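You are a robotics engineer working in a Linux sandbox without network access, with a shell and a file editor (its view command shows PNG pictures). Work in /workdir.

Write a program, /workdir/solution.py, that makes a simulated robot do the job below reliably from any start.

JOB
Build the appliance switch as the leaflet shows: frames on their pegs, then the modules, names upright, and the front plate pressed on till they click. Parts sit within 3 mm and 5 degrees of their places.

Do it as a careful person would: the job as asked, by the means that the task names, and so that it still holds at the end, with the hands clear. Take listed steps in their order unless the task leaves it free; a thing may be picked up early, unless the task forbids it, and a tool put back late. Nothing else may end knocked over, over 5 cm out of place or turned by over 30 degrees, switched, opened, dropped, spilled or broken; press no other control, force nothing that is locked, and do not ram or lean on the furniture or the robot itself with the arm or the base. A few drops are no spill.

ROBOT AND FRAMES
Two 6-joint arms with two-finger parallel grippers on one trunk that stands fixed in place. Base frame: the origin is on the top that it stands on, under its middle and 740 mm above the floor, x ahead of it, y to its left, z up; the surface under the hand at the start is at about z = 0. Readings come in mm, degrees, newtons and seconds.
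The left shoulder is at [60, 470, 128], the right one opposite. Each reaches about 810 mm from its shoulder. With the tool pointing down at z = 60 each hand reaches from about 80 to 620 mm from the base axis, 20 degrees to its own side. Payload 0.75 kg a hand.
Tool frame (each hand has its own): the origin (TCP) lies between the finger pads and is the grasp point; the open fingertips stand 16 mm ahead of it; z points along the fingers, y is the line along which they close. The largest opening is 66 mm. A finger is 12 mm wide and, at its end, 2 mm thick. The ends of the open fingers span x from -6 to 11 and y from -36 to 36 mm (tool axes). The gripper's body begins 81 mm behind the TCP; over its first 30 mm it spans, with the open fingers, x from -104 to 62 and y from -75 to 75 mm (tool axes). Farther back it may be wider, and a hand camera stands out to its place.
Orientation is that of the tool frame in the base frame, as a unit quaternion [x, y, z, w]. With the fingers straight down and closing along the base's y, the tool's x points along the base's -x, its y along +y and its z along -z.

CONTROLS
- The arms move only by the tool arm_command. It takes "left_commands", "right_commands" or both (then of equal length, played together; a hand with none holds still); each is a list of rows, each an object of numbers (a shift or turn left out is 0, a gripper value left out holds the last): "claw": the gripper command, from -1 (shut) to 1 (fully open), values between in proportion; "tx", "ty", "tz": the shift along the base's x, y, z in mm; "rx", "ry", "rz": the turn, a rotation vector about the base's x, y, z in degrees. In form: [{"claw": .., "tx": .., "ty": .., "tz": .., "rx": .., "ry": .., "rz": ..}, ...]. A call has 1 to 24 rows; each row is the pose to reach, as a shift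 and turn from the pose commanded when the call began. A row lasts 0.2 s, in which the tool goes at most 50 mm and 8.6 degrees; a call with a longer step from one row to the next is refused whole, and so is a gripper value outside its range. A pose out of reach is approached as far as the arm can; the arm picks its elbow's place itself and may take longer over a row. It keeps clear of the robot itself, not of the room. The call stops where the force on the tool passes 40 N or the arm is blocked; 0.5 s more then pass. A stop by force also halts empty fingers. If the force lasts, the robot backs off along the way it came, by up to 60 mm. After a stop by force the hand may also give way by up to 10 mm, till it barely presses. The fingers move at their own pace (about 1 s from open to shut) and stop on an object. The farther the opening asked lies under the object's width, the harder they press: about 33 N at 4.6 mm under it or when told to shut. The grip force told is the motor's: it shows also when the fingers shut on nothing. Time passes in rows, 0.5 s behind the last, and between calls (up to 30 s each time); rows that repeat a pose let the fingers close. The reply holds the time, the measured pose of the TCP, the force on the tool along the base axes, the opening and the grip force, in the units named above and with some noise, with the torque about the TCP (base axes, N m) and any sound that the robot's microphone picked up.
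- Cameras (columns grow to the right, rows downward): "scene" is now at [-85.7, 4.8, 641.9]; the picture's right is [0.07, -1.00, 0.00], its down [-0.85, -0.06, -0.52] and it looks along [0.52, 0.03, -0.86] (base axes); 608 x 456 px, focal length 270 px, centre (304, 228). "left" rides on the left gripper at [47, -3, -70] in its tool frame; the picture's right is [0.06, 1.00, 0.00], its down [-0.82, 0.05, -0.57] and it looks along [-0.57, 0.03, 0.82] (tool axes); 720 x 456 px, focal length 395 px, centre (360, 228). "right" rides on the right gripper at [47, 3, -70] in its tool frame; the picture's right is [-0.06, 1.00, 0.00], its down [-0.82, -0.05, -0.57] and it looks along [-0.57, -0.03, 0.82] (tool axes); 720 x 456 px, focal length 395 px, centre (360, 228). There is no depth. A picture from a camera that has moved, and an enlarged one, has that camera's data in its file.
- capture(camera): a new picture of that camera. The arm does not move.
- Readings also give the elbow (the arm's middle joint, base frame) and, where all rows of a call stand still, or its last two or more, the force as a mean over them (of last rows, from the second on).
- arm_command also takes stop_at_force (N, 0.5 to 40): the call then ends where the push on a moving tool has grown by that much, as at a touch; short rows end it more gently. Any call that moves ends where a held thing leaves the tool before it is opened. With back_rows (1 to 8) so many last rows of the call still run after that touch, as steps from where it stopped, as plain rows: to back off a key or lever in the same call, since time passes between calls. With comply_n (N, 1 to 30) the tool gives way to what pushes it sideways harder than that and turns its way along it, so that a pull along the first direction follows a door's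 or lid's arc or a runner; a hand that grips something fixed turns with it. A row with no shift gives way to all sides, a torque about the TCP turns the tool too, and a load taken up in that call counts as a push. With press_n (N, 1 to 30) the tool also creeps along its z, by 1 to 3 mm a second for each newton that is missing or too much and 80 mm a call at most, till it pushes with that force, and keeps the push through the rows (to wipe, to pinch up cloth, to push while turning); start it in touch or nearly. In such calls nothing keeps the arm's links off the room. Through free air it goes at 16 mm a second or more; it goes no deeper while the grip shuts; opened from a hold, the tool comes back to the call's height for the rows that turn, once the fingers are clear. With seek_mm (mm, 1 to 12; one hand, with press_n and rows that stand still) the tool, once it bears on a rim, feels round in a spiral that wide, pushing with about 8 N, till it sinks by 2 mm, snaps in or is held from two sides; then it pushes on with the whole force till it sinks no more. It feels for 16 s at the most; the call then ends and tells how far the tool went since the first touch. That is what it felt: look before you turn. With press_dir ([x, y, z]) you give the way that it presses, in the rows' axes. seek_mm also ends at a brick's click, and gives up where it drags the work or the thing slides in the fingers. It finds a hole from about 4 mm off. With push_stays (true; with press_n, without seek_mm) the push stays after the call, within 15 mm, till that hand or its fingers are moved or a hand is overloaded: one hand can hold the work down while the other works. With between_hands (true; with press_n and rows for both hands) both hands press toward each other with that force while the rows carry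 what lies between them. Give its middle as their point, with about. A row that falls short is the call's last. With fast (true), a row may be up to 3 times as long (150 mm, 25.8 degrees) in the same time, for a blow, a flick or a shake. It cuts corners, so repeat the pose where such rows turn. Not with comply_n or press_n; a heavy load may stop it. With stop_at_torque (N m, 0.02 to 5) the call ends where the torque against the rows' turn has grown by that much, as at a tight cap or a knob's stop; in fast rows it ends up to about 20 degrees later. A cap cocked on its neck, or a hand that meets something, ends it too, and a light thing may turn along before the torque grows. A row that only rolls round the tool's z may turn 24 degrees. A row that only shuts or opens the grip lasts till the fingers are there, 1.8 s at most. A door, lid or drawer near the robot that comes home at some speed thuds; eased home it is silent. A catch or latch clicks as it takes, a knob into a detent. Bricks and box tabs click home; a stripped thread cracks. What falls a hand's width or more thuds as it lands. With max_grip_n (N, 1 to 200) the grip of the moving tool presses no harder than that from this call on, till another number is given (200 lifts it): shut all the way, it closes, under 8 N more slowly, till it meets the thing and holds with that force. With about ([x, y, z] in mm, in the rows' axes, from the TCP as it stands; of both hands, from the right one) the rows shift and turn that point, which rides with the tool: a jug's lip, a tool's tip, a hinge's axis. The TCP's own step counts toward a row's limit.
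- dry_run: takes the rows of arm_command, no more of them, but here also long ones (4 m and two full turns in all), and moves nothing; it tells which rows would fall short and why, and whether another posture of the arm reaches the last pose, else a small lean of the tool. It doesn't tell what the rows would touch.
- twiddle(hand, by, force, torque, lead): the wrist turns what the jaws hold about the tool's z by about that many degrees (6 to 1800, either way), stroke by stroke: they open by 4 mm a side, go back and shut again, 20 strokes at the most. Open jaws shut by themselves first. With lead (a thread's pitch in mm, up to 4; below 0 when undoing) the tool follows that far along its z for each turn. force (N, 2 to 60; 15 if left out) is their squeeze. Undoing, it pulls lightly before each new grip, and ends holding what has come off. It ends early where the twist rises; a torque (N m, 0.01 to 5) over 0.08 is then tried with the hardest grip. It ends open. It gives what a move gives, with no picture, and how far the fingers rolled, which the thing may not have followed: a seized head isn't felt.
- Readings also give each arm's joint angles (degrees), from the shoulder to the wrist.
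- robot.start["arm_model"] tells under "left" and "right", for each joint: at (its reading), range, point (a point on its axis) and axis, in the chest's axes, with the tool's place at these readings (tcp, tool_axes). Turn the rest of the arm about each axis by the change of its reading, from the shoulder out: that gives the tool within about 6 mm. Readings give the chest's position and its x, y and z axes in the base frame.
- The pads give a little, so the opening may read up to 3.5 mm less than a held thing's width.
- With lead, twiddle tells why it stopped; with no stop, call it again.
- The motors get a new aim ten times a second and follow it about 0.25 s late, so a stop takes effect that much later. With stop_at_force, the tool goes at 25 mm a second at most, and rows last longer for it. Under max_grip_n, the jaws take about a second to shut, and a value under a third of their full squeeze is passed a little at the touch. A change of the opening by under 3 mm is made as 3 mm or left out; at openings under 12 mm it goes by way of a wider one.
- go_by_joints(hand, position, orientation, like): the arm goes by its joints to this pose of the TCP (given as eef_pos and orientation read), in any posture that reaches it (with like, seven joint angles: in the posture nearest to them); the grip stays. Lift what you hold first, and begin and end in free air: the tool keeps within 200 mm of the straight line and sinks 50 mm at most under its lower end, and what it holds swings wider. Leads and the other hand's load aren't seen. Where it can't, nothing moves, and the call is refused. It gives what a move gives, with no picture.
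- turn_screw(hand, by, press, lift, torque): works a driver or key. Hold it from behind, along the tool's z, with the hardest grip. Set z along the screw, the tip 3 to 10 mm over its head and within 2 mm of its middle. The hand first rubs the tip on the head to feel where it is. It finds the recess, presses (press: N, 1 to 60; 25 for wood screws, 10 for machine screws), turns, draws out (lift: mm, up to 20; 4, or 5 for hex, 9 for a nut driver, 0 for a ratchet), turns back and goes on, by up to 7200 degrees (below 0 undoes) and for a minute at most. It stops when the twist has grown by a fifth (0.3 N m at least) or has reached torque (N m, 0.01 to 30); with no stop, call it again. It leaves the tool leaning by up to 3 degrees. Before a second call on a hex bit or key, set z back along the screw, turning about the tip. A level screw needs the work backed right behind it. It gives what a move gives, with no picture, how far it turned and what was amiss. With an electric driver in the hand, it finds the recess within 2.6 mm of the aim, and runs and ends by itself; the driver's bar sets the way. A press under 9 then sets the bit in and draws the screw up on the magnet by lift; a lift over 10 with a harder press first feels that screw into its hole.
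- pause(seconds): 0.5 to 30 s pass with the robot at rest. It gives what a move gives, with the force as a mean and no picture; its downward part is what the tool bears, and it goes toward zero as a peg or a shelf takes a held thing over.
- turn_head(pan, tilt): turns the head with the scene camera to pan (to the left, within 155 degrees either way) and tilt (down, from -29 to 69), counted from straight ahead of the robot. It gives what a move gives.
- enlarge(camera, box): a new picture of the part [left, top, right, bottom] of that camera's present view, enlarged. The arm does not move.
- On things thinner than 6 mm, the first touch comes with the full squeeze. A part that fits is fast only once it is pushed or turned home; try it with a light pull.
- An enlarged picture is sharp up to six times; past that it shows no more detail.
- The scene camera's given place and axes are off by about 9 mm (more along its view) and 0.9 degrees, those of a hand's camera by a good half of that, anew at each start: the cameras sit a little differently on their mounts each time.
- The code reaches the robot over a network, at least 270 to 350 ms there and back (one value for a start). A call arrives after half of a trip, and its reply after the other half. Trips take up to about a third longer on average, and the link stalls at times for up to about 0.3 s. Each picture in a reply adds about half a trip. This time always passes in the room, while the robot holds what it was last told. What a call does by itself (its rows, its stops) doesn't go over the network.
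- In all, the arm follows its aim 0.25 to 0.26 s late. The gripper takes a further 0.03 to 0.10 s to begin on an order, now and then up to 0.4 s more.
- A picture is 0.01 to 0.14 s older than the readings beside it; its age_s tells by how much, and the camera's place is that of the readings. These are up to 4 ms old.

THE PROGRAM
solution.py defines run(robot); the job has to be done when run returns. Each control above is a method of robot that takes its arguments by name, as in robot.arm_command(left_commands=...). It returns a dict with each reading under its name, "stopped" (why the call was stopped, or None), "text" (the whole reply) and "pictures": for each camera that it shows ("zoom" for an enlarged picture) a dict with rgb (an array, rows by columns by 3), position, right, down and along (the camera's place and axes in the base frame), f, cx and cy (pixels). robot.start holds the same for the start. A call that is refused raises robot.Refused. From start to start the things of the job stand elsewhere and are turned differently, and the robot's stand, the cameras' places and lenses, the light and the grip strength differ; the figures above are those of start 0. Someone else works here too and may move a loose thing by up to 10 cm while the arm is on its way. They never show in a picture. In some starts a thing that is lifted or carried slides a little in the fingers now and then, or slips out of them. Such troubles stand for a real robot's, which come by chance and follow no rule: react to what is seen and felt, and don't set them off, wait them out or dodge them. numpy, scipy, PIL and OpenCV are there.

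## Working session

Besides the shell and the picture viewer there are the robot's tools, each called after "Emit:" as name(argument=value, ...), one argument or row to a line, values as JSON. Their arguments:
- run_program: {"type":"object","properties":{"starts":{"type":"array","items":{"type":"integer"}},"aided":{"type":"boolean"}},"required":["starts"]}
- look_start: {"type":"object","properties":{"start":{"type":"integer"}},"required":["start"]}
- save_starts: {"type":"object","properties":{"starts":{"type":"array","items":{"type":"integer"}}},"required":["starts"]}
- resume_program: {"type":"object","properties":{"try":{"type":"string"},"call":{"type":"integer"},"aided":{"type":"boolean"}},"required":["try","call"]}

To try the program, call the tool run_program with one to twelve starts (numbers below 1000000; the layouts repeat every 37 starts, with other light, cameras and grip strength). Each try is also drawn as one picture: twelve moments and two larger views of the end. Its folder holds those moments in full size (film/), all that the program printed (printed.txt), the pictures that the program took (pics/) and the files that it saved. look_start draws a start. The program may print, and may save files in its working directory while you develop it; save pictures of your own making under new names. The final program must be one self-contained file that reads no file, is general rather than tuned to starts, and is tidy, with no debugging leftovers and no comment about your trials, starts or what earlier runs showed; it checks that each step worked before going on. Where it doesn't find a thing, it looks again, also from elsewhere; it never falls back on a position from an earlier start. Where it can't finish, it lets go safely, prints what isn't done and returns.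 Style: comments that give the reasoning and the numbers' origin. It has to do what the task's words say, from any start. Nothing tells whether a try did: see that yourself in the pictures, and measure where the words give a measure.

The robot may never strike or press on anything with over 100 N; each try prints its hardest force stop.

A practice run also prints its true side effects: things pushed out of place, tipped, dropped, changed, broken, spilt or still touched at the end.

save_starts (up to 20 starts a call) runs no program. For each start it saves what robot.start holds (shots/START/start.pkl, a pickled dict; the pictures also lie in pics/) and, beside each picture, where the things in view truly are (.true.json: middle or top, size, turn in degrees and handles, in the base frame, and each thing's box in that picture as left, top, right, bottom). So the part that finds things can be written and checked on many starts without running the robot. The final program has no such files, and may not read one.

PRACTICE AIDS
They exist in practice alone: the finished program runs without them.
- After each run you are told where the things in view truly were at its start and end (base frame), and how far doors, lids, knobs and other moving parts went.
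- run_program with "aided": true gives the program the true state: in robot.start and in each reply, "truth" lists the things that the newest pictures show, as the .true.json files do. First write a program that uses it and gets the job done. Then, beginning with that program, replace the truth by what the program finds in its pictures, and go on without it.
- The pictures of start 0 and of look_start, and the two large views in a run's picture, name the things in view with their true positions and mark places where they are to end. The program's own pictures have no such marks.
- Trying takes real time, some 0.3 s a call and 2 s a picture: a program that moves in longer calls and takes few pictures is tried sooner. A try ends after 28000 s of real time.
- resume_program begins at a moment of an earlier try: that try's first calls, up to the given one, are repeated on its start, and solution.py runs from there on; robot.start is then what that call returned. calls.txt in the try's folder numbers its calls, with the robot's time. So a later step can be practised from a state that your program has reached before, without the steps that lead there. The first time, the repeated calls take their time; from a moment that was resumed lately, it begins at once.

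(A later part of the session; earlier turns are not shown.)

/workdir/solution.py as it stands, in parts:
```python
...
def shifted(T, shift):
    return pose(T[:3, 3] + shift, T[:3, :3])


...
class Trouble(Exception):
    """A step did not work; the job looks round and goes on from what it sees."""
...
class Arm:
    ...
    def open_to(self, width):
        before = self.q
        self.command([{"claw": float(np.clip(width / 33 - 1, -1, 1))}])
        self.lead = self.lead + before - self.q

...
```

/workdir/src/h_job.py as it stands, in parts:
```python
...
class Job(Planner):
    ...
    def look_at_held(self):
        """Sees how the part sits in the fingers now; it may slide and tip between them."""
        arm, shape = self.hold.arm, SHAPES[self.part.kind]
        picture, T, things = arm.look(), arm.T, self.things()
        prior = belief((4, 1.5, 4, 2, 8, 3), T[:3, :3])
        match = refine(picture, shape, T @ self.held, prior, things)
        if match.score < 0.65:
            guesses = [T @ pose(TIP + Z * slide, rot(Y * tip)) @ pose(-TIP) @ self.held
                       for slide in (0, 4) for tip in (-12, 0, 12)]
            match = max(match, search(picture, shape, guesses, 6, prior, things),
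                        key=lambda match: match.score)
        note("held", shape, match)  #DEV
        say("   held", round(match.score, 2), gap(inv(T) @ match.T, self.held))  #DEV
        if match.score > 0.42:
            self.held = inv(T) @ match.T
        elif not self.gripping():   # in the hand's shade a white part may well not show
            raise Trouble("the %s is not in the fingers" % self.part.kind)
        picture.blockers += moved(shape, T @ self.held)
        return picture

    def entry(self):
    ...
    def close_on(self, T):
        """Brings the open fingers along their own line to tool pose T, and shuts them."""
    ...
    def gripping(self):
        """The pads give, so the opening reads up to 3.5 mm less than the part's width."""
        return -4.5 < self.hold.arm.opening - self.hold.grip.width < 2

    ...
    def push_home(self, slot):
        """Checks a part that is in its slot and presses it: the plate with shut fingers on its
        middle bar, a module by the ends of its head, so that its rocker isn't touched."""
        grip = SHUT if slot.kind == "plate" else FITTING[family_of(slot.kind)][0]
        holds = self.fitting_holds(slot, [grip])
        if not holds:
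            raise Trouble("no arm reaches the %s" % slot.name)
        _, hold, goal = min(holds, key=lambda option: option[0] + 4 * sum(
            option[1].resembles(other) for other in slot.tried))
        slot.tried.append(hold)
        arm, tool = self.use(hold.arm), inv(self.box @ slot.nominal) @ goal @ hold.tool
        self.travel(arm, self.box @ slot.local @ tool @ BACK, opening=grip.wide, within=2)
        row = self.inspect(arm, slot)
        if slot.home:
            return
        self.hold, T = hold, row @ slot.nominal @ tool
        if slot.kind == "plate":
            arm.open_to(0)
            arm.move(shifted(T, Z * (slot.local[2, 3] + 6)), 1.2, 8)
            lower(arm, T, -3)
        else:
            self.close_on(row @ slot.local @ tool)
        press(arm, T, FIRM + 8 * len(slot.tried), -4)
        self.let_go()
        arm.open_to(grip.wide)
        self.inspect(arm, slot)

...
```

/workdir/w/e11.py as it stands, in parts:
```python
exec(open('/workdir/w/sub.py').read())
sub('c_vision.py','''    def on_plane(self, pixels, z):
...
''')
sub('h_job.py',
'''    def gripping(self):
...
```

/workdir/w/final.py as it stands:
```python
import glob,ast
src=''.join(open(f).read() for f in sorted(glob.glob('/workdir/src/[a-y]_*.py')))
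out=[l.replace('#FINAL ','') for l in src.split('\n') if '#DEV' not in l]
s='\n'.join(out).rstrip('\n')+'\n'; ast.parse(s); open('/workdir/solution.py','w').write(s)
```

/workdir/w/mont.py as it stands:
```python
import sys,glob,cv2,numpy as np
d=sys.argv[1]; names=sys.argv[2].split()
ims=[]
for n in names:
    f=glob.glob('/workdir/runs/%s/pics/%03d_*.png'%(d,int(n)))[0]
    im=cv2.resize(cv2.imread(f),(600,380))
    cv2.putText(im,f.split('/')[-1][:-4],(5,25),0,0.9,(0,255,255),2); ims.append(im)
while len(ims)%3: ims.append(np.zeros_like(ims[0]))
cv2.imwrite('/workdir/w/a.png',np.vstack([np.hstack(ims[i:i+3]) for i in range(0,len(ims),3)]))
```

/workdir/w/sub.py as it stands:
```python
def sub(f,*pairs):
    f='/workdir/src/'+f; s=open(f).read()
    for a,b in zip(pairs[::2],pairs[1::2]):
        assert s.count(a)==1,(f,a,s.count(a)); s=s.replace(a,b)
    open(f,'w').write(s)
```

View /workdir/w/a.png

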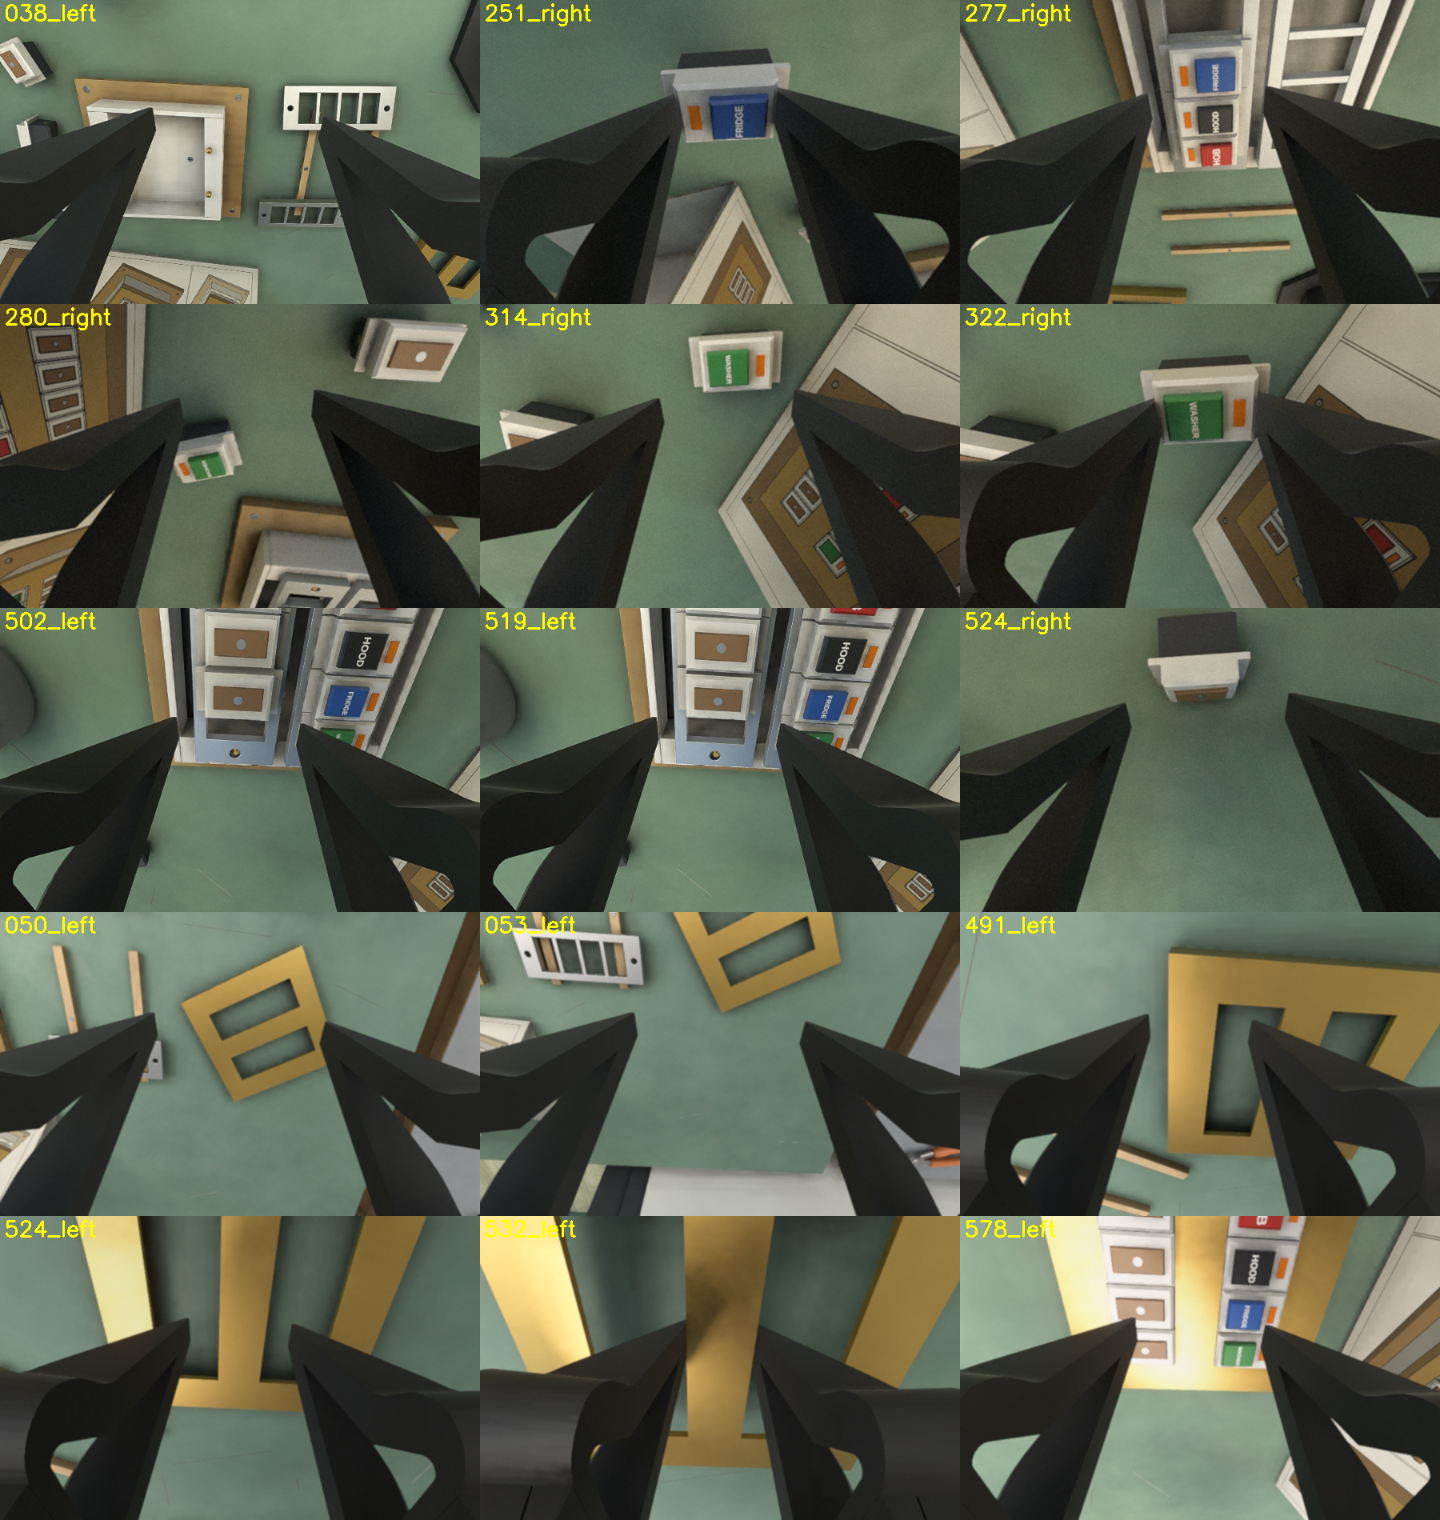

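```bash
cd /workdir; cp -r src w/src_v22b; cat > /tmp/e.py <<'E'
exec(open('/workdir/w/sub.py').read())
sub('h_job.py', '''        if not self.gripping():
            raise Trouble("the fingers shut to %.0f mm, not %.0f" % (arm.opening, grip.width))
''', '''        if not self.gripping():
            width = arm.opening
            arm.open_to(grip.wide)      # what they have caught may be wider than `grip.loose`
            raise Trouble("the fingers shut to %.0f mm, not %.0f" % (width, grip.width))
''')
sub('h_job.py', '''            self.close_on(row @ slot.local @ tool)
''', '''            # Its height is the least sure, so the tips come in high and slide down to the flange.
            self.close_on(shifted(row @ slot.local @ tool, Z * 1.5))
''')
E
python3 /tmp/e.py; python3 w/final.py; python3 w/lint.py; diff solution.py w/final_v22.py; awk 'length>100' solution.py | wc -l
```

```text
once: ['__len__', '_slot', 'run']
undefined: set()
unused in propose {'score'}
unused in withdraw {'_slot'}
attrs never read: set()
1636,1638c1636
<             width = arm.opening
<             arm.open_to(grip.wide)      # what they have caught may be wider than `grip.loose`
<             raise Trouble("the fingers shut to %.0f mm, not %.0f" % (width, grip.width))
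---
>             raise Trouble("the fingers shut to %.0f mm, not %.0f" % (arm.opening, grip.width))
1795,1796c1793
<             # Its height is the least sure, so the tips come in high and slide down to the flange.
<             self.close_on(shifted(row @ slot.local @ tool, Z * 1.5))
---
>             self.close_on(row @ slot.local @ tool)
0
```

Emit:
run_program(
  starts=[100,112,113,114,115,116,117,118,119,120,121,122],
)

```text
start 100: the program ran to its end; ended at 1250 s after 611 calls; force stops 0; side effects: none; picture: runs/030_start100/film.png
truly, at the start (base frame, mm): grid frame middle [145.0, 99.0, 4.0], turned -86.0 degrees; grid frame middle [293.0, 149.0, 12.0], turned -87.0 degrees; red switch module middle [377.0, -352.0, 20.0], turned -77.0 degrees; fuse module middle [235.0, -196.0, 12.0], turned 87.0 degrees; black switch module middle [344.0, -202.0, 20.0], turned -84.0 degrees; fuse module middle [153.0, -225.0, 18.0], turned -91.0 degrees; blue switch module middle [337.0, -413.0, 12.0], turned -101.0 degrees; fuse module middle [298.0, -278.0, 18.0], turned -61.0 degrees; green switch module middle [379.0, -281.0, 20.0], turned -104.0 degrees; fuse module middle [206.0, -348.0, 18.0], turned -115.0 degrees; brass front plate middle [333.0, 387.0, 8.0], turned -128.0 degrees; grid switch leaflet middle [560.0, -95.0, 133.0], turned -103.0 degrees
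truly, at the end (base frame, mm): red switch module middle [319.0, -23.0, 52.0], turned -90.0 degrees; fuse module middle [259.0, -98.0, 51.0], turned -90.0 degrees; black switch module middle [319.0, -47.0, 52.0], turned -90.0 degrees; fuse module middle [259.0, -23.0, 50.0], turned -90.0 degrees; blue switch module middle [319.0, -72.0, 52.0], turned -90.0 degrees; fuse module middle [259.0, -48.0, 51.0], turned -90.0 degrees; green switch module middle [319.0, -97.0, 52.0], turned -90.0 degrees; fuse module middle [259.0, -73.0, 51.0], turned -90.0 degrees; brass front plate middle [290.0, -60.0, 54.0], turned -90.0 degrees; valve actuator middle [265.0, 825.0, 26.0], turned -90.0 degrees
The switch is built.

start 112: the program ran to its end; ended at 2093 s after 974 calls; force stops 0; side effects: none; picture: runs/030_start112/film.png
truly, at the start (base frame, mm): grid frame middle [136.0, 190.0, 4.0], turned -91.0 degrees; grid frame middle [429.0, 266.0, 4.0], turned -82.0 degrees; red switch module middle [400.0, -241.0, 20.0], turned -88.0 degrees; fuse module middle [114.0, -25.0, 12.0], turned 117.0 degrees; black switch module middle [323.0, -117.0, 12.0], turned -78.0 degrees; fuse module middle [166.0, -121.0, 18.0], turned -110.0 degrees; blue switch module middle [331.0, -318.0, 12.0], turned -36.0 degrees; fuse module middle [213.0, -248.0, 18.0], turned -83.0 degrees; green switch module middle [409.0, -100.0, 20.0], turned -103.0 degrees; fuse module middle [175.0, -335.0, 12.0], turned -151.0 degrees; brass front plate middle [331.0, 490.0, 8.0], turned -83.0 degrees; grid switch leaflet middle [551.0, -31.0, 133.0], turned -92.0 degrees
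truly, at the end (base frame, mm): red switch module middle [319.0, 77.0, 52.0], turned -90.0 degrees; fuse module middle [259.0, 27.0, 51.0], turned 90.0 degrees; black switch module middle [319.0, 52.0, 52.0], turned -90.0 degrees; fuse module middle [259.0, 77.0, 50.0], turned -90.0 degrees; blue switch module middle [319.0, 27.0, 52.0], turned -89.0 degrees; fuse module middle [259.0, 52.0, 51.0], turned -90.0 degrees; green switch module middle [320.0, 2.0, 52.0], turned -90.0 degrees; fuse module middle [260.0, 2.0, 51.0], turned 90.0 degrees; brass front plate middle [290.0, 40.0, 54.0], turned -90.0 degrees
fuse 1: the fuse is no longer where it was
front plate: the front plate does not sit right
front plate: the fingers shut to 0 mm, not 25
front plate: the fingers do not get round the part
front plate: the fingers shut to 0 mm, not 25
front plate: the fingers shut to 0 mm, not 25
front plate: the fingers shut to 0 mm, not 25
front plate: the left arm stopped in row 4 (left hand): the held thing left the tool; the commanded pose is now the measured one
front plate: the front plate does not sit right
front plate: the fingers shut to 0 mm, not 25
front plate: the fingers shut to 0 mm, not 25
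front plate: the left arm stopped in row 3 (left hand): the held thing left the tool; the commanded pose is now the measured one
front plate: the front plate does not sit right
The switch is built.

start 113: the program ran to its end; ended at 1259 s after 617 calls; force stops 0; side effects: none; picture: runs/030_start113/film.png
truly, at the start (base frame, mm): grid frame middle [143.0, 152.0, 4.0], turned -115.0 degrees; grid frame middle [279.0, 266.0, 12.0], turned -88.0 degrees; red switch module middle [350.0, -229.0, 20.0], turned -78.0 degrees; fuse module middle [279.0, -99.0, 12.0], turned 99.0 degrees; black switch module middle [362.0, -115.0, 12.0], turned -106.0 degrees; fuse module middle [189.0, -154.0, 12.0], turned -133.0 degrees; blue switch module middle [382.0, -345.0, 20.0], turned -90.0 degrees; fuse module middle [202.0, -235.0, 18.0], turned -121.0 degrees; green switch module middle [362.0, -174.0, 20.0], turned -92.0 degrees; fuse module middle [148.0, -310.0, 18.0], turned -108.0 degrees; brass front plate middle [426.0, 473.0, 8.0], turned 31.0 degrees; grid switch leaflet middle [529.0, 12.0, 133.0], turned -86.0 degrees
truly, at the end (base frame, mm): red switch module middle [319.0, 77.0, 52.0], turned -90.0 degrees; fuse module middle [260.0, 52.0, 51.0], turned 90.0 degrees; black switch module middle [319.0, 52.0, 52.0], turned -90.0 degrees; fuse module middle [261.0, 2.0, 51.0], turned 90.0 degrees; blue switch module middle [319.0, 27.0, 52.0], turned -90.0 degrees; fuse module middle [261.0, 77.0, 51.0], turned -90.0 degrees; green switch module middle [319.0, 2.0, 52.0], turned -90.0 degrees; fuse module middle [260.0, 27.0, 51.0], turned -90.0 degrees; brass front plate middle [290.0, 40.0, 54.0], turned 90.0 degrees
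The switch is built.

start 114: the program ran to its end; ended at 1144 s after 579 calls; force stops 0; side effects: none; picture: runs/030_start114/film.png
truly, at the start (base frame, mm): grid frame middle [152.0, 118.0, 4.0], turned -77.0 degrees; grid frame middle [451.0, 149.0, 4.0], turned -72.0 degrees; red switch module middle [373.0, -346.0, 12.0], turned -106.0 degrees; fuse module middle [144.0, -83.0, 18.0], turned -105.0 degrees; black switch module middle [408.0, -229.0, 20.0], turned -89.0 degrees; fuse module middle [177.0, -284.0, 12.0], turned -8.0 degrees; blue switch module middle [353.0, -416.0, 12.0], turned 148.0 degrees; fuse module middle [389.0, -288.0, 18.0], turned -100.0 degrees; green switch module middle [333.0, -225.0, 20.0], turned -95.0 degrees; fuse module middle [178.0, -378.0, 12.0], turned -171.0 degrees; brass front plate middle [238.0, 377.0, 8.0], turned -121.0 degrees; grid switch leaflet middle [572.0, -197.0, 133.0], turned -83.0 degrees
truly, at the end (base frame, mm): red switch module middle [320.0, -23.0, 52.0], turned -90.0 degrees; fuse module middle [259.0, -23.0, 51.0], turned -90.0 degrees; black switch module middle [319.0, -47.0, 52.0], turned -90.0 degrees; fuse module middle [259.0, -73.0, 51.0], turned 90.0 degrees; blue switch module middle [320.0, -73.0, 52.0], turned -90.0 degrees; fuse module middle [259.0, -48.0, 51.0], turned -90.0 degrees; green switch module middle [319.0, -98.0, 52.0], turned -90.0 degrees; fuse module middle [259.0, -98.0, 51.0], turned -90.0 degrees; brass front plate middle [290.0, -60.0, 54.0], turned -90.0 degrees; grid switch leaflet middle [572.0, -197.0, 133.0], turned -83.0 degrees; valve actuator middle [265.0, 825.0, 26.0], turned -90.0 degrees
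The switch is built.

start 115: the program ran to its end; ended at 1135 s after 587 calls; force stops 0; side effects: none; picture: runs/030_start115/film.png
truly, at the start (base frame, mm): grid frame middle [106.0, 280.0, 4.0], turned -89.0 degrees; grid frame middle [319.0, 282.0, 12.0], turned -91.0 degrees; red switch module middle [320.0, -204.0, 20.0], turned -74.0 degrees; fuse module middle [184.0, -65.0, 12.0], turned -156.0 degrees; black switch module middle [312.0, -44.0, 20.0], turned -102.0 degrees; fuse module middle [194.0, -129.0, 18.0], turned -62.0 degrees; blue switch module middle [405.0, -250.0, 20.0], turned -127.0 degrees; fuse module middle [106.0, -126.0, 18.0], turned -68.0 degrees; green switch module middle [333.0, -141.0, 20.0], turned -84.0 degrees; fuse module middle [152.0, -242.0, 18.0], turned -123.0 degrees; brass front plate middle [382.0, 532.0, 8.0], turned -18.0 degrees; grid switch leaflet middle [496.0, 35.0, 133.0], turned -85.0 degrees
truly, at the end (base frame, mm): red switch module middle [270.0, 127.0, 52.0], turned -90.0 degrees; fuse module middle [210.0, 53.0, 51.0], turned 90.0 degrees; black switch module middle [270.0, 102.0, 52.0], turned -90.0 degrees; fuse module middle [210.0, 77.0, 51.0], turned -90.0 degrees; blue switch module middle [270.0, 77.0, 52.0], turned -90.0 degrees; fuse module middle [211.0, 127.0, 51.0], turned -90.0 degrees; green switch module middle [270.0, 53.0, 52.0], turned -91.0 degrees; fuse module middle [210.0, 102.0, 51.0], turned -90.0 degrees; brass front plate middle [240.0, 90.0, 54.0], turned -90.0 degrees; insulating tape middle [590.0, -410.0, 10.0], turned -90.0 degrees
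The switch is built.

start 116: the program ran to its end; ended at 974 s after 526 calls; force stops 0; side effects: none; picture: runs/030_start116/film.png
truly, at the start (base frame, mm): grid frame middle [211.0, 198.0, 12.0], turned -91.0 degrees; grid frame middle [295.0, 215.0, 12.0], turned -90.0 degrees; red switch module middle [274.0, -302.0, 20.0], turned -79.0 degrees; fuse module middle [186.0, -169.0, 18.0], turned -71.0 degrees; black switch module middle [297.0, -184.0, 20.0], turned -73.0 degrees; fuse module middle [89.0, -98.0, 18.0], turned -104.0 degrees; blue switch module middle [374.0, -349.0, 20.0], turned -57.0 degrees; fuse module middle [207.0, -264.0, 12.0], turned 77.0 degrees; green switch module middle [281.0, -232.0, 20.0], turned -90.0 degrees; fuse module middle [99.0, -305.0, 18.0], turned -54.0 degrees; brass front plate middle [307.0, 397.0, 8.0], turned 23.0 degrees; grid switch leaflet middle [467.0, -77.0, 133.0], turned -97.0 degrees
truly, at the end (base frame, mm): red switch module middle [271.0, 28.0, 52.0], turned -90.0 degrees; fuse module middle [211.0, 2.0, 51.0], turned -89.0 degrees; black switch module middle [271.0, 3.0, 52.0], turned -90.0 degrees; fuse module middle [210.0, 27.0, 51.0], turned -90.0 degrees; blue switch module middle [270.0, -23.0, 52.0], turned -90.0 degrees; fuse module middle [211.0, -48.0, 51.0], turned 90.0 degrees; green switch module middle [271.0, -48.0, 52.0], turned -90.0 degrees; fuse module middle [211.0, -23.0, 51.0], turned -90.0 degrees; brass front plate middle [240.0, -10.0, 54.0], turned 90.0 degrees; insulating tape middle [590.0, -510.0, 10.0], turned -90.0 degrees; grid switch leaflet middle [467.0, -77.0, 133.0], turned -97.0 degrees
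fuse 1: the fuse is no longer where it was
The switch is built.

start 117: the program ran to its end; ended at 980 s after 518 calls; force stops 0; side effects: none; picture: runs/030_start117/film.png
truly, at the start (base frame, mm): grid frame middle [94.0, 224.0, 4.0], turned -66.0 degrees; grid frame middle [297.0, 200.0, 12.0], turned -92.0 degrees; red switch module middle [374.0, -293.0, 20.0], turned -81.0 degrees; fuse module middle [95.0, -31.0, 18.0], turned -89.0 degrees; black switch module middle [316.0, -162.0, 12.0], turned -40.0 degrees; fuse module middle [221.0, -199.0, 18.0], turned -63.0 degrees; blue switch module middle [293.0, -403.0, 20.0], turned -51.0 degrees; fuse module middle [138.0, -165.0, 18.0], turned -130.0 degrees; green switch module middle [280.0, -271.0, 20.0], turned -71.0 degrees; fuse module middle [99.0, -239.0, 18.0], turned -108.0 degrees; brass front plate middle [261.0, 421.0, 8.0], turned -4.0 degrees; grid switch leaflet middle [513.0, 51.0, 133.0], turned -74.0 degrees; insulating tape middle [590.0, -510.0, 10.0], turned -90.0 degrees
truly, at the end (base frame, mm): red switch module middle [269.0, 28.0, 52.0], turned -90.0 degrees; fuse module middle [210.0, 27.0, 50.0], turned -90.0 degrees; black switch module middle [269.0, 2.0, 52.0], turned -90.0 degrees; fuse module middle [210.0, -23.0, 50.0], turned -90.0 degrees; blue switch module middle [269.0, -23.0, 52.0], turned -90.0 degrees; fuse module middle [210.0, 3.0, 51.0], turned -90.0 degrees; green switch module middle [269.0, -48.0, 52.0], turned -90.0 degrees; fuse module middle [209.0, -47.0, 51.0], turned -90.0 degrees; brass front plate middle [240.0, -10.0, 54.0], turned -90.0 degrees; insulating tape middle [590.0, -510.0, 10.0], turned -90.0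 degrees
The switch is built.

start 118: the program ran to its end; ended at 1180 s after 599 calls; force stops 0; side effects: none; picture: runs/030_start118/film.png
truly, at the start (base frame, mm): grid frame middle [124.0, 193.0, 4.0], turned -70.0 degrees; grid frame middle [364.0, 267.0, 12.0], turned -85.0 degrees; red switch module middle [358.0, -243.0, 20.0], turned -62.0 degrees; fuse module middle [198.0, -90.0, 18.0], turned -93.0 degrees; black switch module middle [368.0, -115.0, 20.0], turned -106.0 degrees; fuse module middle [255.0, -168.0, 12.0], turned -174.0 degrees; blue switch module middle [432.0, -233.0, 20.0], turned -83.0 degrees; fuse module middle [289.0, -232.0, 18.0], turned -75.0 degrees; green switch module middle [401.0, -185.0, 20.0], turned -102.0 degrees; fuse module middle [167.0, -296.0, 18.0], turned -75.0 degrees; brass front plate middle [351.0, 508.0, 8.0], turned -29.0 degrees; grid switch leaflet middle [557.0, 158.0, 133.0], turned -104.0 degrees
truly, at the end (base frame, mm): red switch module middle [319.0, 77.0, 52.0], turned -90.0 degrees; fuse module middle [260.0, 77.0, 51.0], turned -90.0 degrees; black switch module middle [320.0, 52.0, 52.0], turned -90.0 degrees; fuse module middle [259.0, 2.0, 51.0], turned 90.0 degrees; blue switch module middle [320.0, 27.0, 52.0], turned -90.0 degrees; fuse module middle [260.0, 52.0, 51.0], turned -90.0 degrees; green switch module middle [320.0, 2.0, 52.0], turned -90.0 degrees; fuse module middle [259.0, 27.0, 51.0], turned -90.0 degrees; brass front plate middle [290.0, 40.0, 54.0], turned -90.0 degrees
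green switch: the right arm stopped in row 5 (right hand): the held thing left the tool; the commanded pose is now the measured one
The switch is built.

start 119: the program ran to its end; ended at 1241 s after 640 calls; force stops 0; side effects: none; picture: runs/030_start119/film.png
truly, at the start (base frame, mm): grid frame middle [122.0, 182.0, 4.0], turned -65.0 degrees; grid frame middle [428.0, 282.0, 4.0], turned -71.0 degrees; red switch module middle [439.0, -179.0, 20.0], turned -104.0 degrees; fuse module middle [248.0, -115.0, 12.0], turned 67.0 degrees; black switch module middle [448.0, -111.0, 20.0], turned -121.0 degrees; fuse module middle [355.0, -154.0, 18.0], turned -111.0 degrees; blue switch module middle [434.0, -301.0, 12.0], turned -130.0 degrees; fuse module middle [239.0, -242.0, 18.0], turned -112.0 degrees; green switch module middle [350.0, -219.0, 20.0], turned -81.0 degrees; fuse module middle [362.0, -318.0, 18.0], turned -111.0 degrees; brass front plate middle [288.0, 482.0, 8.0], turned 150.0 degrees; grid switch leaflet middle [598.0, 118.0, 133.0], turned -92.0 degrees
truly, at the end (base frame, mm): red switch module middle [319.0, 77.0, 52.0], turned -90.0 degrees; fuse module middle [259.0, 77.0, 51.0], turned -90.0 degrees; black switch module middle [319.0, 52.0, 52.0], turned -90.0 degrees; fuse module middle [260.0, 52.0, 51.0], turned -90.0 degrees; blue switch module middle [320.0, 27.0, 52.0], turned -90.0 degrees; fuse module middle [260.0, 27.0, 51.0], turned -90.0 degrees; green switch module middle [319.0, 2.0, 52.0], turned -90.0 degrees; fuse module middle [260.0, 3.0, 51.0], turned -90.0 degrees; brass front plate middle [290.0, 40.0, 54.0], turned 90.0 degrees
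The switch is built.

start 120: the program ran to its end; ended at 1269 s after 643 calls; force stops 0; side effects: none; picture: runs/030_start120/film.png
truly, at the start (base frame, mm): grid frame middle [240.0, 251.0, 12.0], turned -94.0 degrees; grid frame middle [426.0, 283.0, 4.0], turned -129.0 degrees; red switch module middle [334.0, -254.0, 12.0], turned 38.0 degrees; fuse module middle [131.0, -88.0, 18.0], turned -52.0 degrees; black switch module middle [330.0, -111.0, 20.0], turned -86.0 degrees; fuse module middle [228.0, -192.0, 18.0], turned -93.0 degrees; blue switch module middle [409.0, -303.0, 20.0], turned -118.0 degrees; fuse module middle [130.0, -187.0, 18.0], turned -126.0 degrees; green switch module middle [357.0, -158.0, 20.0], turned -92.0 degrees; fuse module middle [229.0, -319.0, 18.0], turned -58.0 degrees; brass front plate middle [275.0, 460.0, 8.0], turned -12.0 degrees; grid switch leaflet middle [518.0, -24.0, 133.0], turned -97.0 degrees
truly, at the end (base frame, mm): red switch module middle [320.0, 78.0, 52.0], turned -90.0 degrees; fuse module middle [260.0, 77.0, 51.0], turned -90.0 degrees; black switch module middle [319.0, 52.0, 52.0], turned -90.0 degrees; fuse module middle [259.0, 52.0, 51.0], turned -90.0 degrees; blue switch module middle [319.0, 27.0, 52.0], turned -90.0 degrees; fuse module middle [259.0, 27.0, 51.0], turned -90.0 degrees; green switch module middle [319.0, 2.0, 52.0], turned -90.0 degrees; fuse module middle [260.0, 2.0, 51.0], turned -90.0 degrees; brass front plate middle [290.0, 40.0, 54.0], turned -90.0 degrees
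near frame: the frame is no longer where it was
The switch is built.

start 121: the program ran to its end; ended at 973 s after 523 calls; force stops 0; side effects: none; picture: runs/030_start121/film.png
truly, at the start (base frame, mm): grid frame middle [165.0, 167.0, 4.0], turned -111.0 degrees; grid frame middle [318.0, 147.0, 12.0], turned -89.0 degrees; red switch module middle [348.0, -334.0, 20.0], turned -107.0 degrees; fuse module middle [194.0, -220.0, 18.0], turned -89.0 degrees; black switch module middle [359.0, -223.0, 20.0], turned -107.0 degrees; fuse module middle [187.0, -276.0, 18.0], turned -79.0 degrees; blue switch module middle [487.0, -389.0, 20.0], turned -61.0 degrees; fuse module middle [325.0, -285.0, 18.0], turned -99.0 degrees; green switch module middle [425.0, -261.0, 20.0], turned -124.0 degrees; fuse module middle [229.0, -358.0, 12.0], turned -89.0 degrees; brass front plate middle [234.0, 362.0, 8.0], turned -120.0 degrees; grid switch leaflet middle [531.0, 15.0, 133.0], turned -84.0 degrees
truly, at the end (base frame, mm): red switch module middle [319.0, -22.0, 52.0], turned -90.0 degrees; fuse module middle [259.0, -23.0, 51.0], turned -90.0 degrees; black switch module middle [319.0, -47.0, 52.0], turned -90.0 degrees; fuse module middle [259.0, -72.0, 51.0], turned -90.0 degrees; blue switch module middle [319.0, -72.0, 52.0], turned -90.0 degrees; fuse module middle [259.0, -48.0, 51.0], turned -90.0 degrees; green switch module middle [319.0, -98.0, 52.0], turned -90.0 degrees; fuse module middle [259.0, -97.0, 50.0], turned 90.0 degrees; brass front plate middle [290.0, -60.0, 54.0], turned -90.0 degrees; valve actuator middle [265.0, 825.0, 26.0], turned -90.0 degrees
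The switch is built.

start 122: the program ran to its end; ended at 1206 s after 626 calls; force stops 0; side effects: none; picture: runs/030_start122/film.png
truly, at the start (base frame, mm): grid frame middle [115.0, 208.0, 4.0], turned -68.0 degrees; grid frame middle [295.0, 215.0, 12.0], turned -90.0 degrees; red switch module middle [311.0, -307.0, 20.0], turned -82.0 degrees; fuse module middle [195.0, -168.0, 18.0], turned -63.0 degrees; black switch module middle [297.0, -160.0, 12.0], turned -66.0 degrees; fuse module middle [147.0, -229.0, 18.0], turned -83.0 degrees; blue switch module middle [293.0, -387.0, 20.0], turned -56.0 degrees; fuse module middle [233.0, -267.0, 12.0], turned 93.0 degrees; green switch module middle [304.0, -225.0, 20.0], turned -92.0 degrees; fuse module middle [126.0, -283.0, 18.0], turned -87.0 degrees; brass front plate middle [304.0, 401.0, 8.0], turned -56.0 degrees; grid switch leaflet middle [501.0, -123.0, 133.0], turned -105.0 degrees; insulating tape middle [590.0, -510.0, 10.0], turned -90.0 degrees
truly, at the end (base frame, mm): red switch module middle [271.0, 27.0, 52.0], turned -90.0 degrees; fuse module middle [211.0, 27.0, 51.0], turned -90.0 degrees; black switch module middle [270.0, 2.0, 52.0], turned -90.0 degrees; fuse module middle [211.0, 2.0, 51.0], turned -90.0 degrees; blue switch module middle [270.0, -23.0, 52.0], turned -90.0 degrees; fuse module middle [209.0, -48.0, 51.0], turned 90.0 degrees; green switch module middle [270.0, -48.0, 52.0], turned -91.0 degrees; fuse module middle [210.0, -23.0, 51.0], turned -90.0 degrees; brass front plate middle [240.0, -10.0, 54.0], turned -90.0 degrees; insulating tape middle [590.0, -510.0, 10.0], turned -90.0 degrees; grid switch leaflet middle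 [501.0, -123.0, 133.0], turned -105.0 degrees
The switch is built.
```

```bash
cd /workdir; cp solution.py w/final_v23.py; cp -r src w/src_v23; for s in 112 118; do echo $s; ls runs/030_start$s/pics/*.png | sed 's/.*\///;s/.png//;s/_right/r/;s/_left/l/' | sort -n | tr '\n' ' '; echo; done
```

```text
112
000_scene 000l 000r 004l 006l 009l 012l 016r 019r 022r 026r 028r 031r 034r 038l 040l 043l 045l 048l 050l 053l 055l 059l 067l 070l 074l 091l 096l 103l 108l 111l 126l 131r 142r 147r 151r 175r 180r 183r 192r 194r 210r 218r 224r 239r 242r 250r 254r 270r 273r 279r 283r 286r 307r 314l 332l 337r 345r 350r 366r 369r 378r 382r 386r 404r 408r 417r 421r 424r 440r 444r 447r 449r 451r 453r 458l 460l 462l 464l 467l 469l 471l 476r 484r 491r 494r 516r 519r 526r 530r 533r 551r 554r 561r 564r 569r 585r 590r 599r 602r 614r 615r 623r 625r 628r 647r 651l 659l 662l 665l 671l 675l 696l 700l 704l 716l 729l 743l 757l 770l 771l 787r 790r 792r 794r 798l 800l 802l 804l 806l 808l 810l 812l 814l 816l 819r 821r 826l 847l 850l 854l 867l 881l 897r 899r 901r 903r 908l 910l 912l 914l 916l 918l 920l 922l 924l 926l 929r 931r 936l 958l 962l 966l 974l 978l 994r 1000r 1003r 1007r 1018r 1022l 1041l 
118
000_scene 000l 000r 004l 006l 009l 011l 016r 019r 022r 026r 028r 031r 033r 038l 040l 043l 045l 048l 050l 053l 055l 058l 068l 071l 074l 092l 096l 104l 107l 112l 126l 131r 140r 143r 148r 165r 172l 178r 184r 193r 196r 199r 222r 227l 244l 249r 256r 259r 261r 285r 290l 307l 312r 321r 330r 332r 334r 336r 342l 344l 346l 348l 350l 352l 354l 360r 366r 371r 387r 389r 398r 402r 404r 422r 428l 437l 440l 444l 463l 468r 475r 478r 481r 503r 506r 513r 516r 519r 535r 542r 545r 552r 557r 569r 572r 578r 584r 588r 604r 608l 617l 621l 623l 634l 637l 656l 
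```

View /workdir/runs/030_start112/film.png

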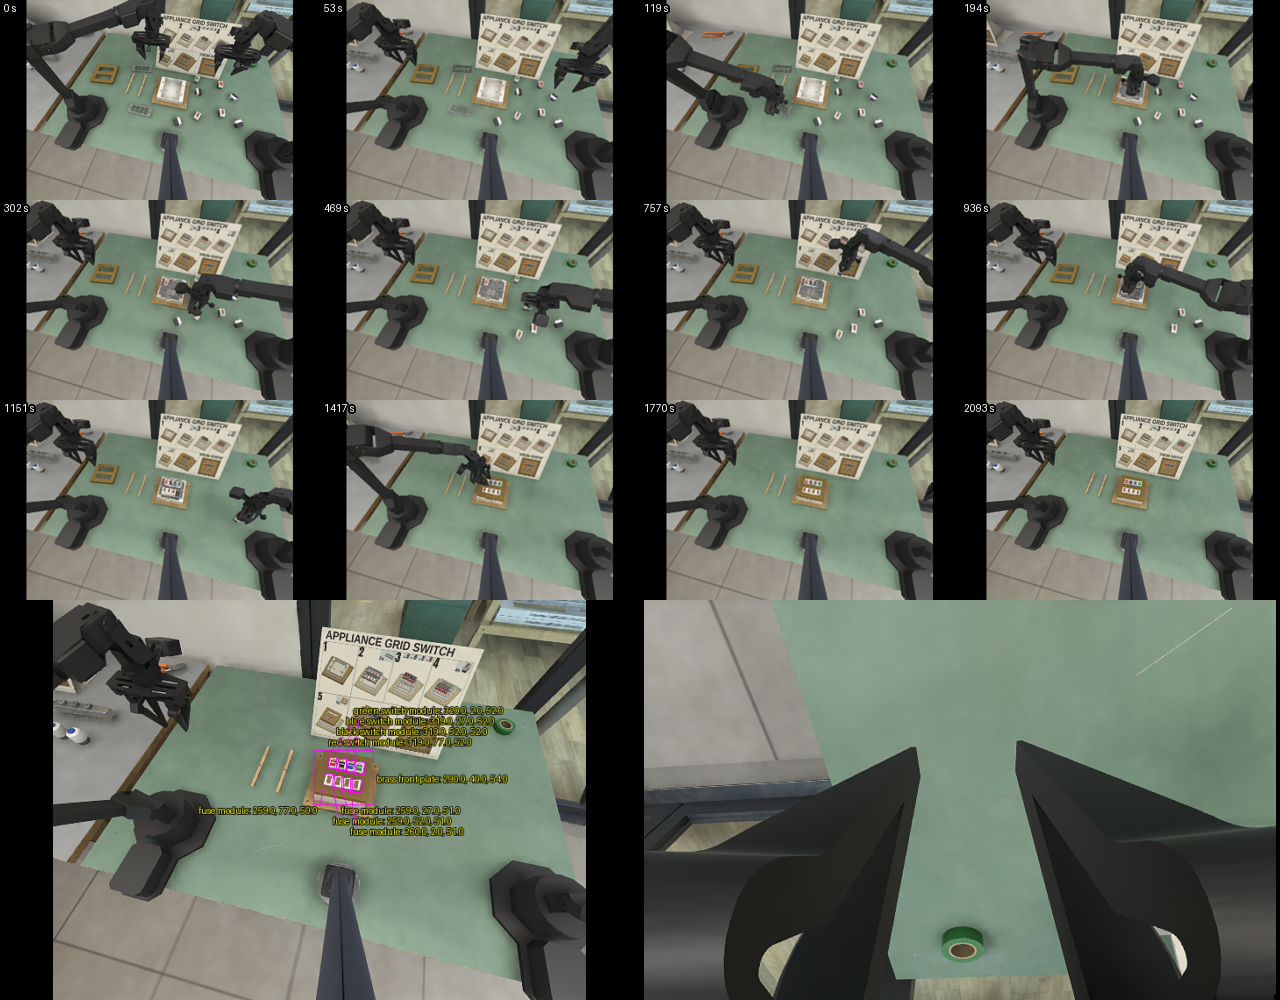

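```bash
cd /workdir; python3 w/mont.py 030_start112 "651 659 662 665 671 675 696 700 704 716 729 743 757 770 771"; python3 - <<'E'
import cv2
a=cv2.imread('/workdir/w/a.png');cv2.imwrite('/workdir/w/a.png',cv2.resize(a,None,fx=0.85,fy=0.85))
E
```

```text
(no output)
```

View /workdir/w/a.png

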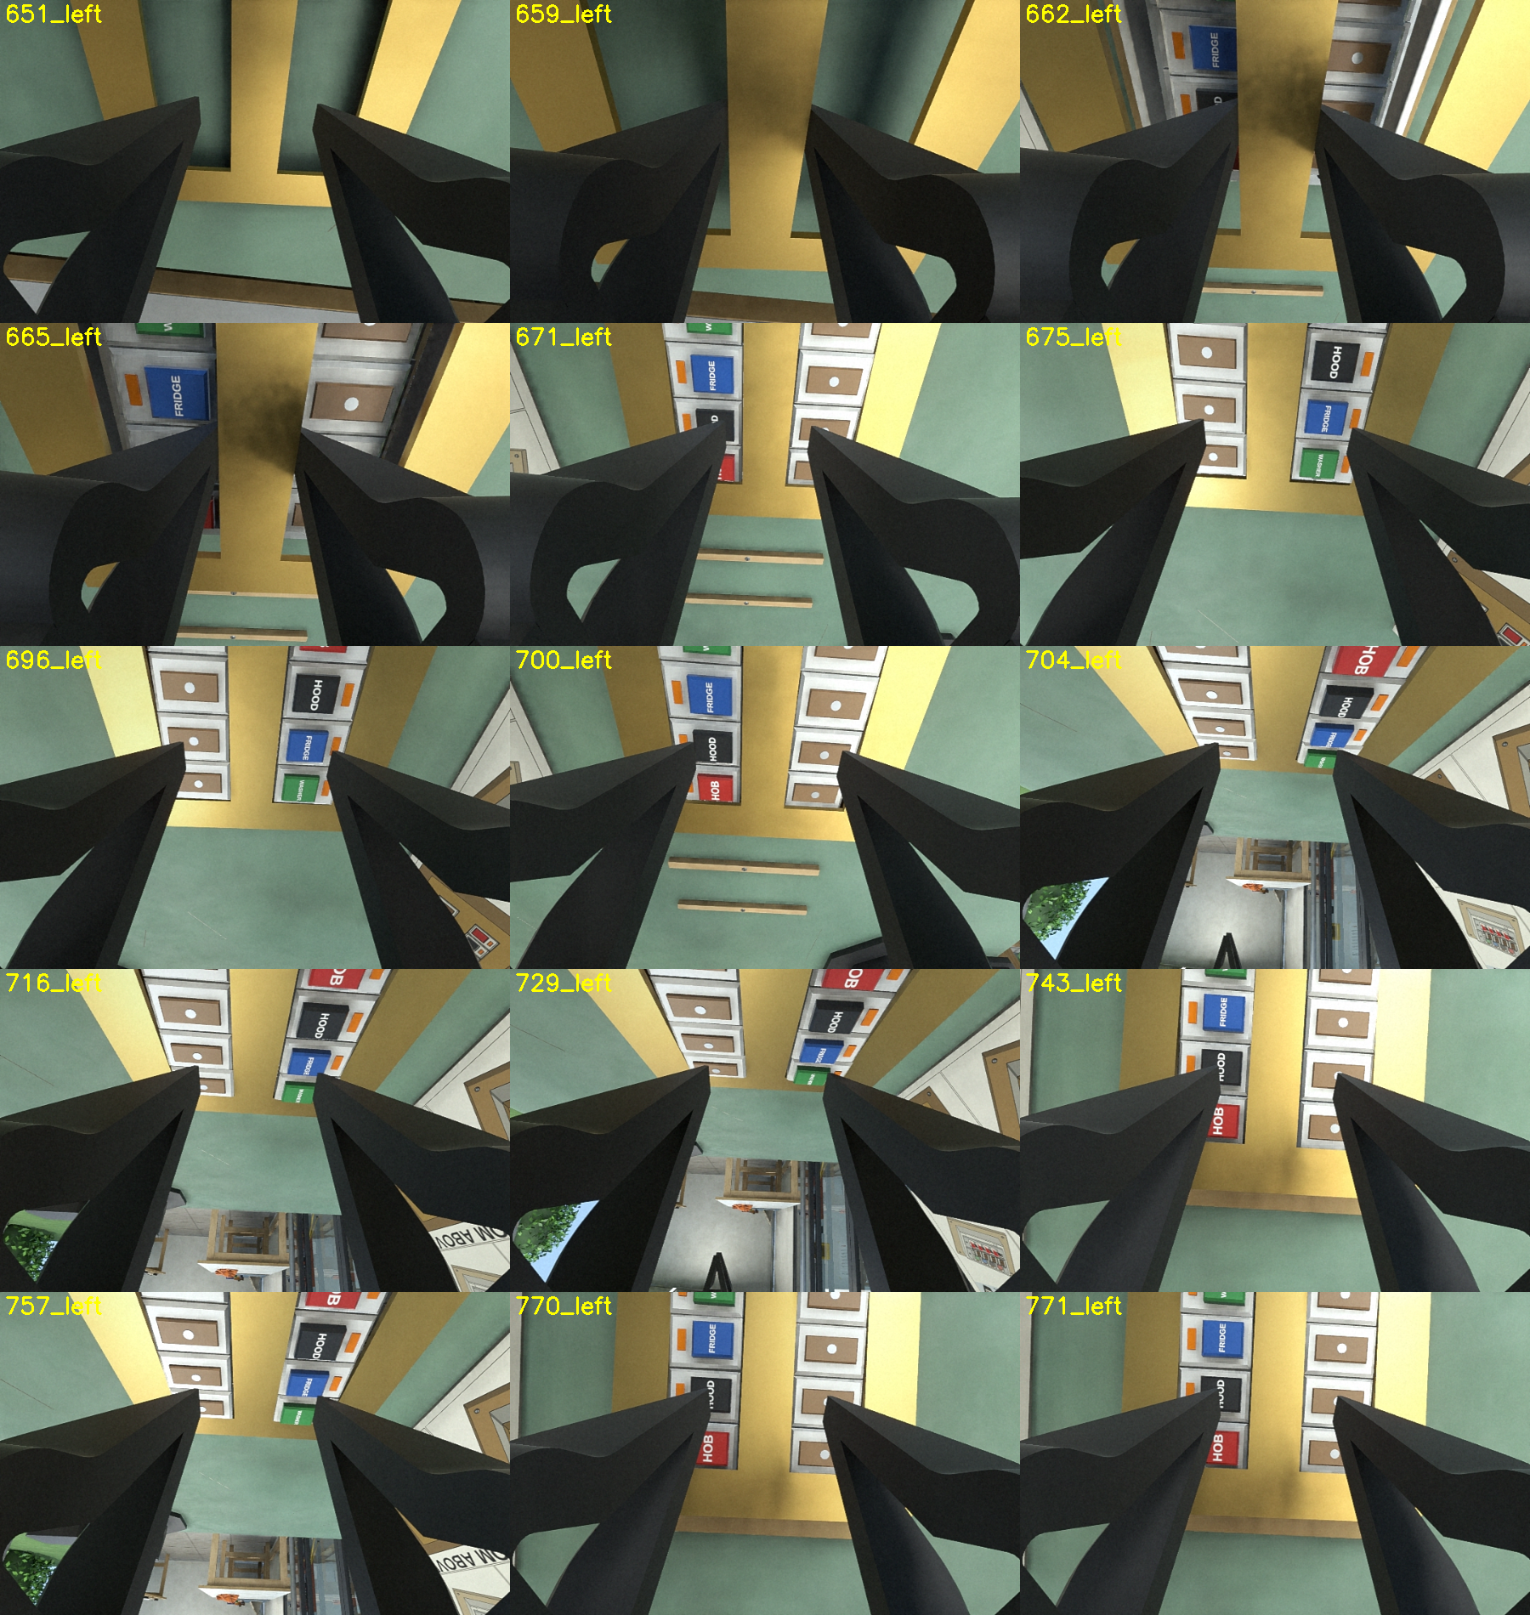

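```bash
cd /workdir; python3 w/mont.py 030_start112 "826 847 850 854 867 881 936 958 962 966 974 978 994 1000 1003 1007 1018 1022 1041"; python3 - <<'E'
import cv2
a=cv2.imread('/workdir/w/a.png');cv2.imwrite('/workdir/w/a.png',cv2.resize(a,None,fx=0.7,fy=0.7))
E
cat w/dev.py | head -60; cat w/x_dropplate.py; cat w/mk.sh; cat runs/030_start112/pics/700_left.json | head -c 900
```

```text
import pickle
np.set_printoptions(precision=1,suppress=True,linewidth=200,legacy='1.25')
TRACE=[];SHOTS=[];IDS=[];LOG=[]
def dump(**k):
    shots=[dict(s,data=dict(s['data'],rgb=cv2.imencode('.jpg',s['data']['rgb'],[1,95,cv2.IMWRITE_JPEG_SAMPLING_FACTOR,cv2.IMWRITE_JPEG_SAMPLING_FACTOR_444])[1])) for s in SHOTS]
    for s in shots: s['fits']=[(t,[vars(x) for x in sh],T,sc) for t,sh,T,sc in s.get('fits',[])]
    pickle.dump(dict(trace=TRACE,shots=shots,**k),open('log.pkl','wb'))
    open('log.txt','w').write('\n'.join(LOG)+'\n')
def note(tag,shape,m):
    if SHOTS: SHOTS[-1]['fits'].append((tag,list(shape),m.T,m.score))
def say(*a): LOG.append(' '.join(map(str,a))+('  #%d'%(len(SHOTS)-1) if str(a[0]).startswith('   ') else ''))
_print=print
def print(*a): say('!!',*a); _print(*a)
def status(a,tag,ref):
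    t=TRACE[-1][-1].split('\n'); f=[l for l in t if l.startswith(a.name+'_wrist_force')]
    g=gap(a.T,ref); g[:3]=apply(a.T,TIP)-apply(ref,TIP)
    LOG.append('     %s %s F%s o%s c%d %s'%(tag,g,f[-1].split(':')[1],a.opening,len(TRACE),[l for l in t if l.startswith('heard')] or ''))
def resumed(robot):
    if robot.start.get("t",0)>30:
        r=robot.arm_command(left_commands=[{"claw":1}],right_commands=[{"claw":1}])
        r=dict(r); r["pictures"]={n:robot.capture(camera=n)["pictures"][n] for n in("left","right")}
        robot.start=r
STOP=None
def sabotage(job,slot,goal): pass
DONE=[]
def sabotage(job,slot,goal):
    if slot.kind!="plate" or len(DONE)>=3: return
    off=[(5,25,35,0,0,12),(-12,-8,40,0,0,-4),(0,0,24,0,0,0)][len(DONE)]
    DONE.append(1); arm=job.hold.arm
    T=nudge(goal,np.array(off,float))
    if len(DONE)==3:
        job.travel(arm,shifted(T,Z*20)@inv(job.held),job.load,2); box,row=job.sight_assembly(job.look_at_held(),slot)
        T=shifted(row@inv(job.box)@goal,Z*20); arm.move(T@inv(job.held),0.8,8)
    else: job.travel(arm,T@inv(job.held),job.load)
    arm.open_to(34); say("DROP",T[:3,3],heading(T[:3,0]),len(SHOTS)); raise Trouble("test drop")
#!/bin/bash
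# usage: mk.sh experiment.py  -> solution.py = src + dev helpers + experiment
cd /workdir; cat src/[a-y]_*.py w/dev.py "$@" > solution.py
{"position": [294.4, -16.5, 192.2], "right": [-0.9965, -0.0781, -0.0291], "down": [-0.078, 0.7511, 0.6556], "along": [-0.0293, 0.6557, -0.7546], "f": 395.2, "cx": 360.0, "cy": 228.0, "age_s": 0.024}
```

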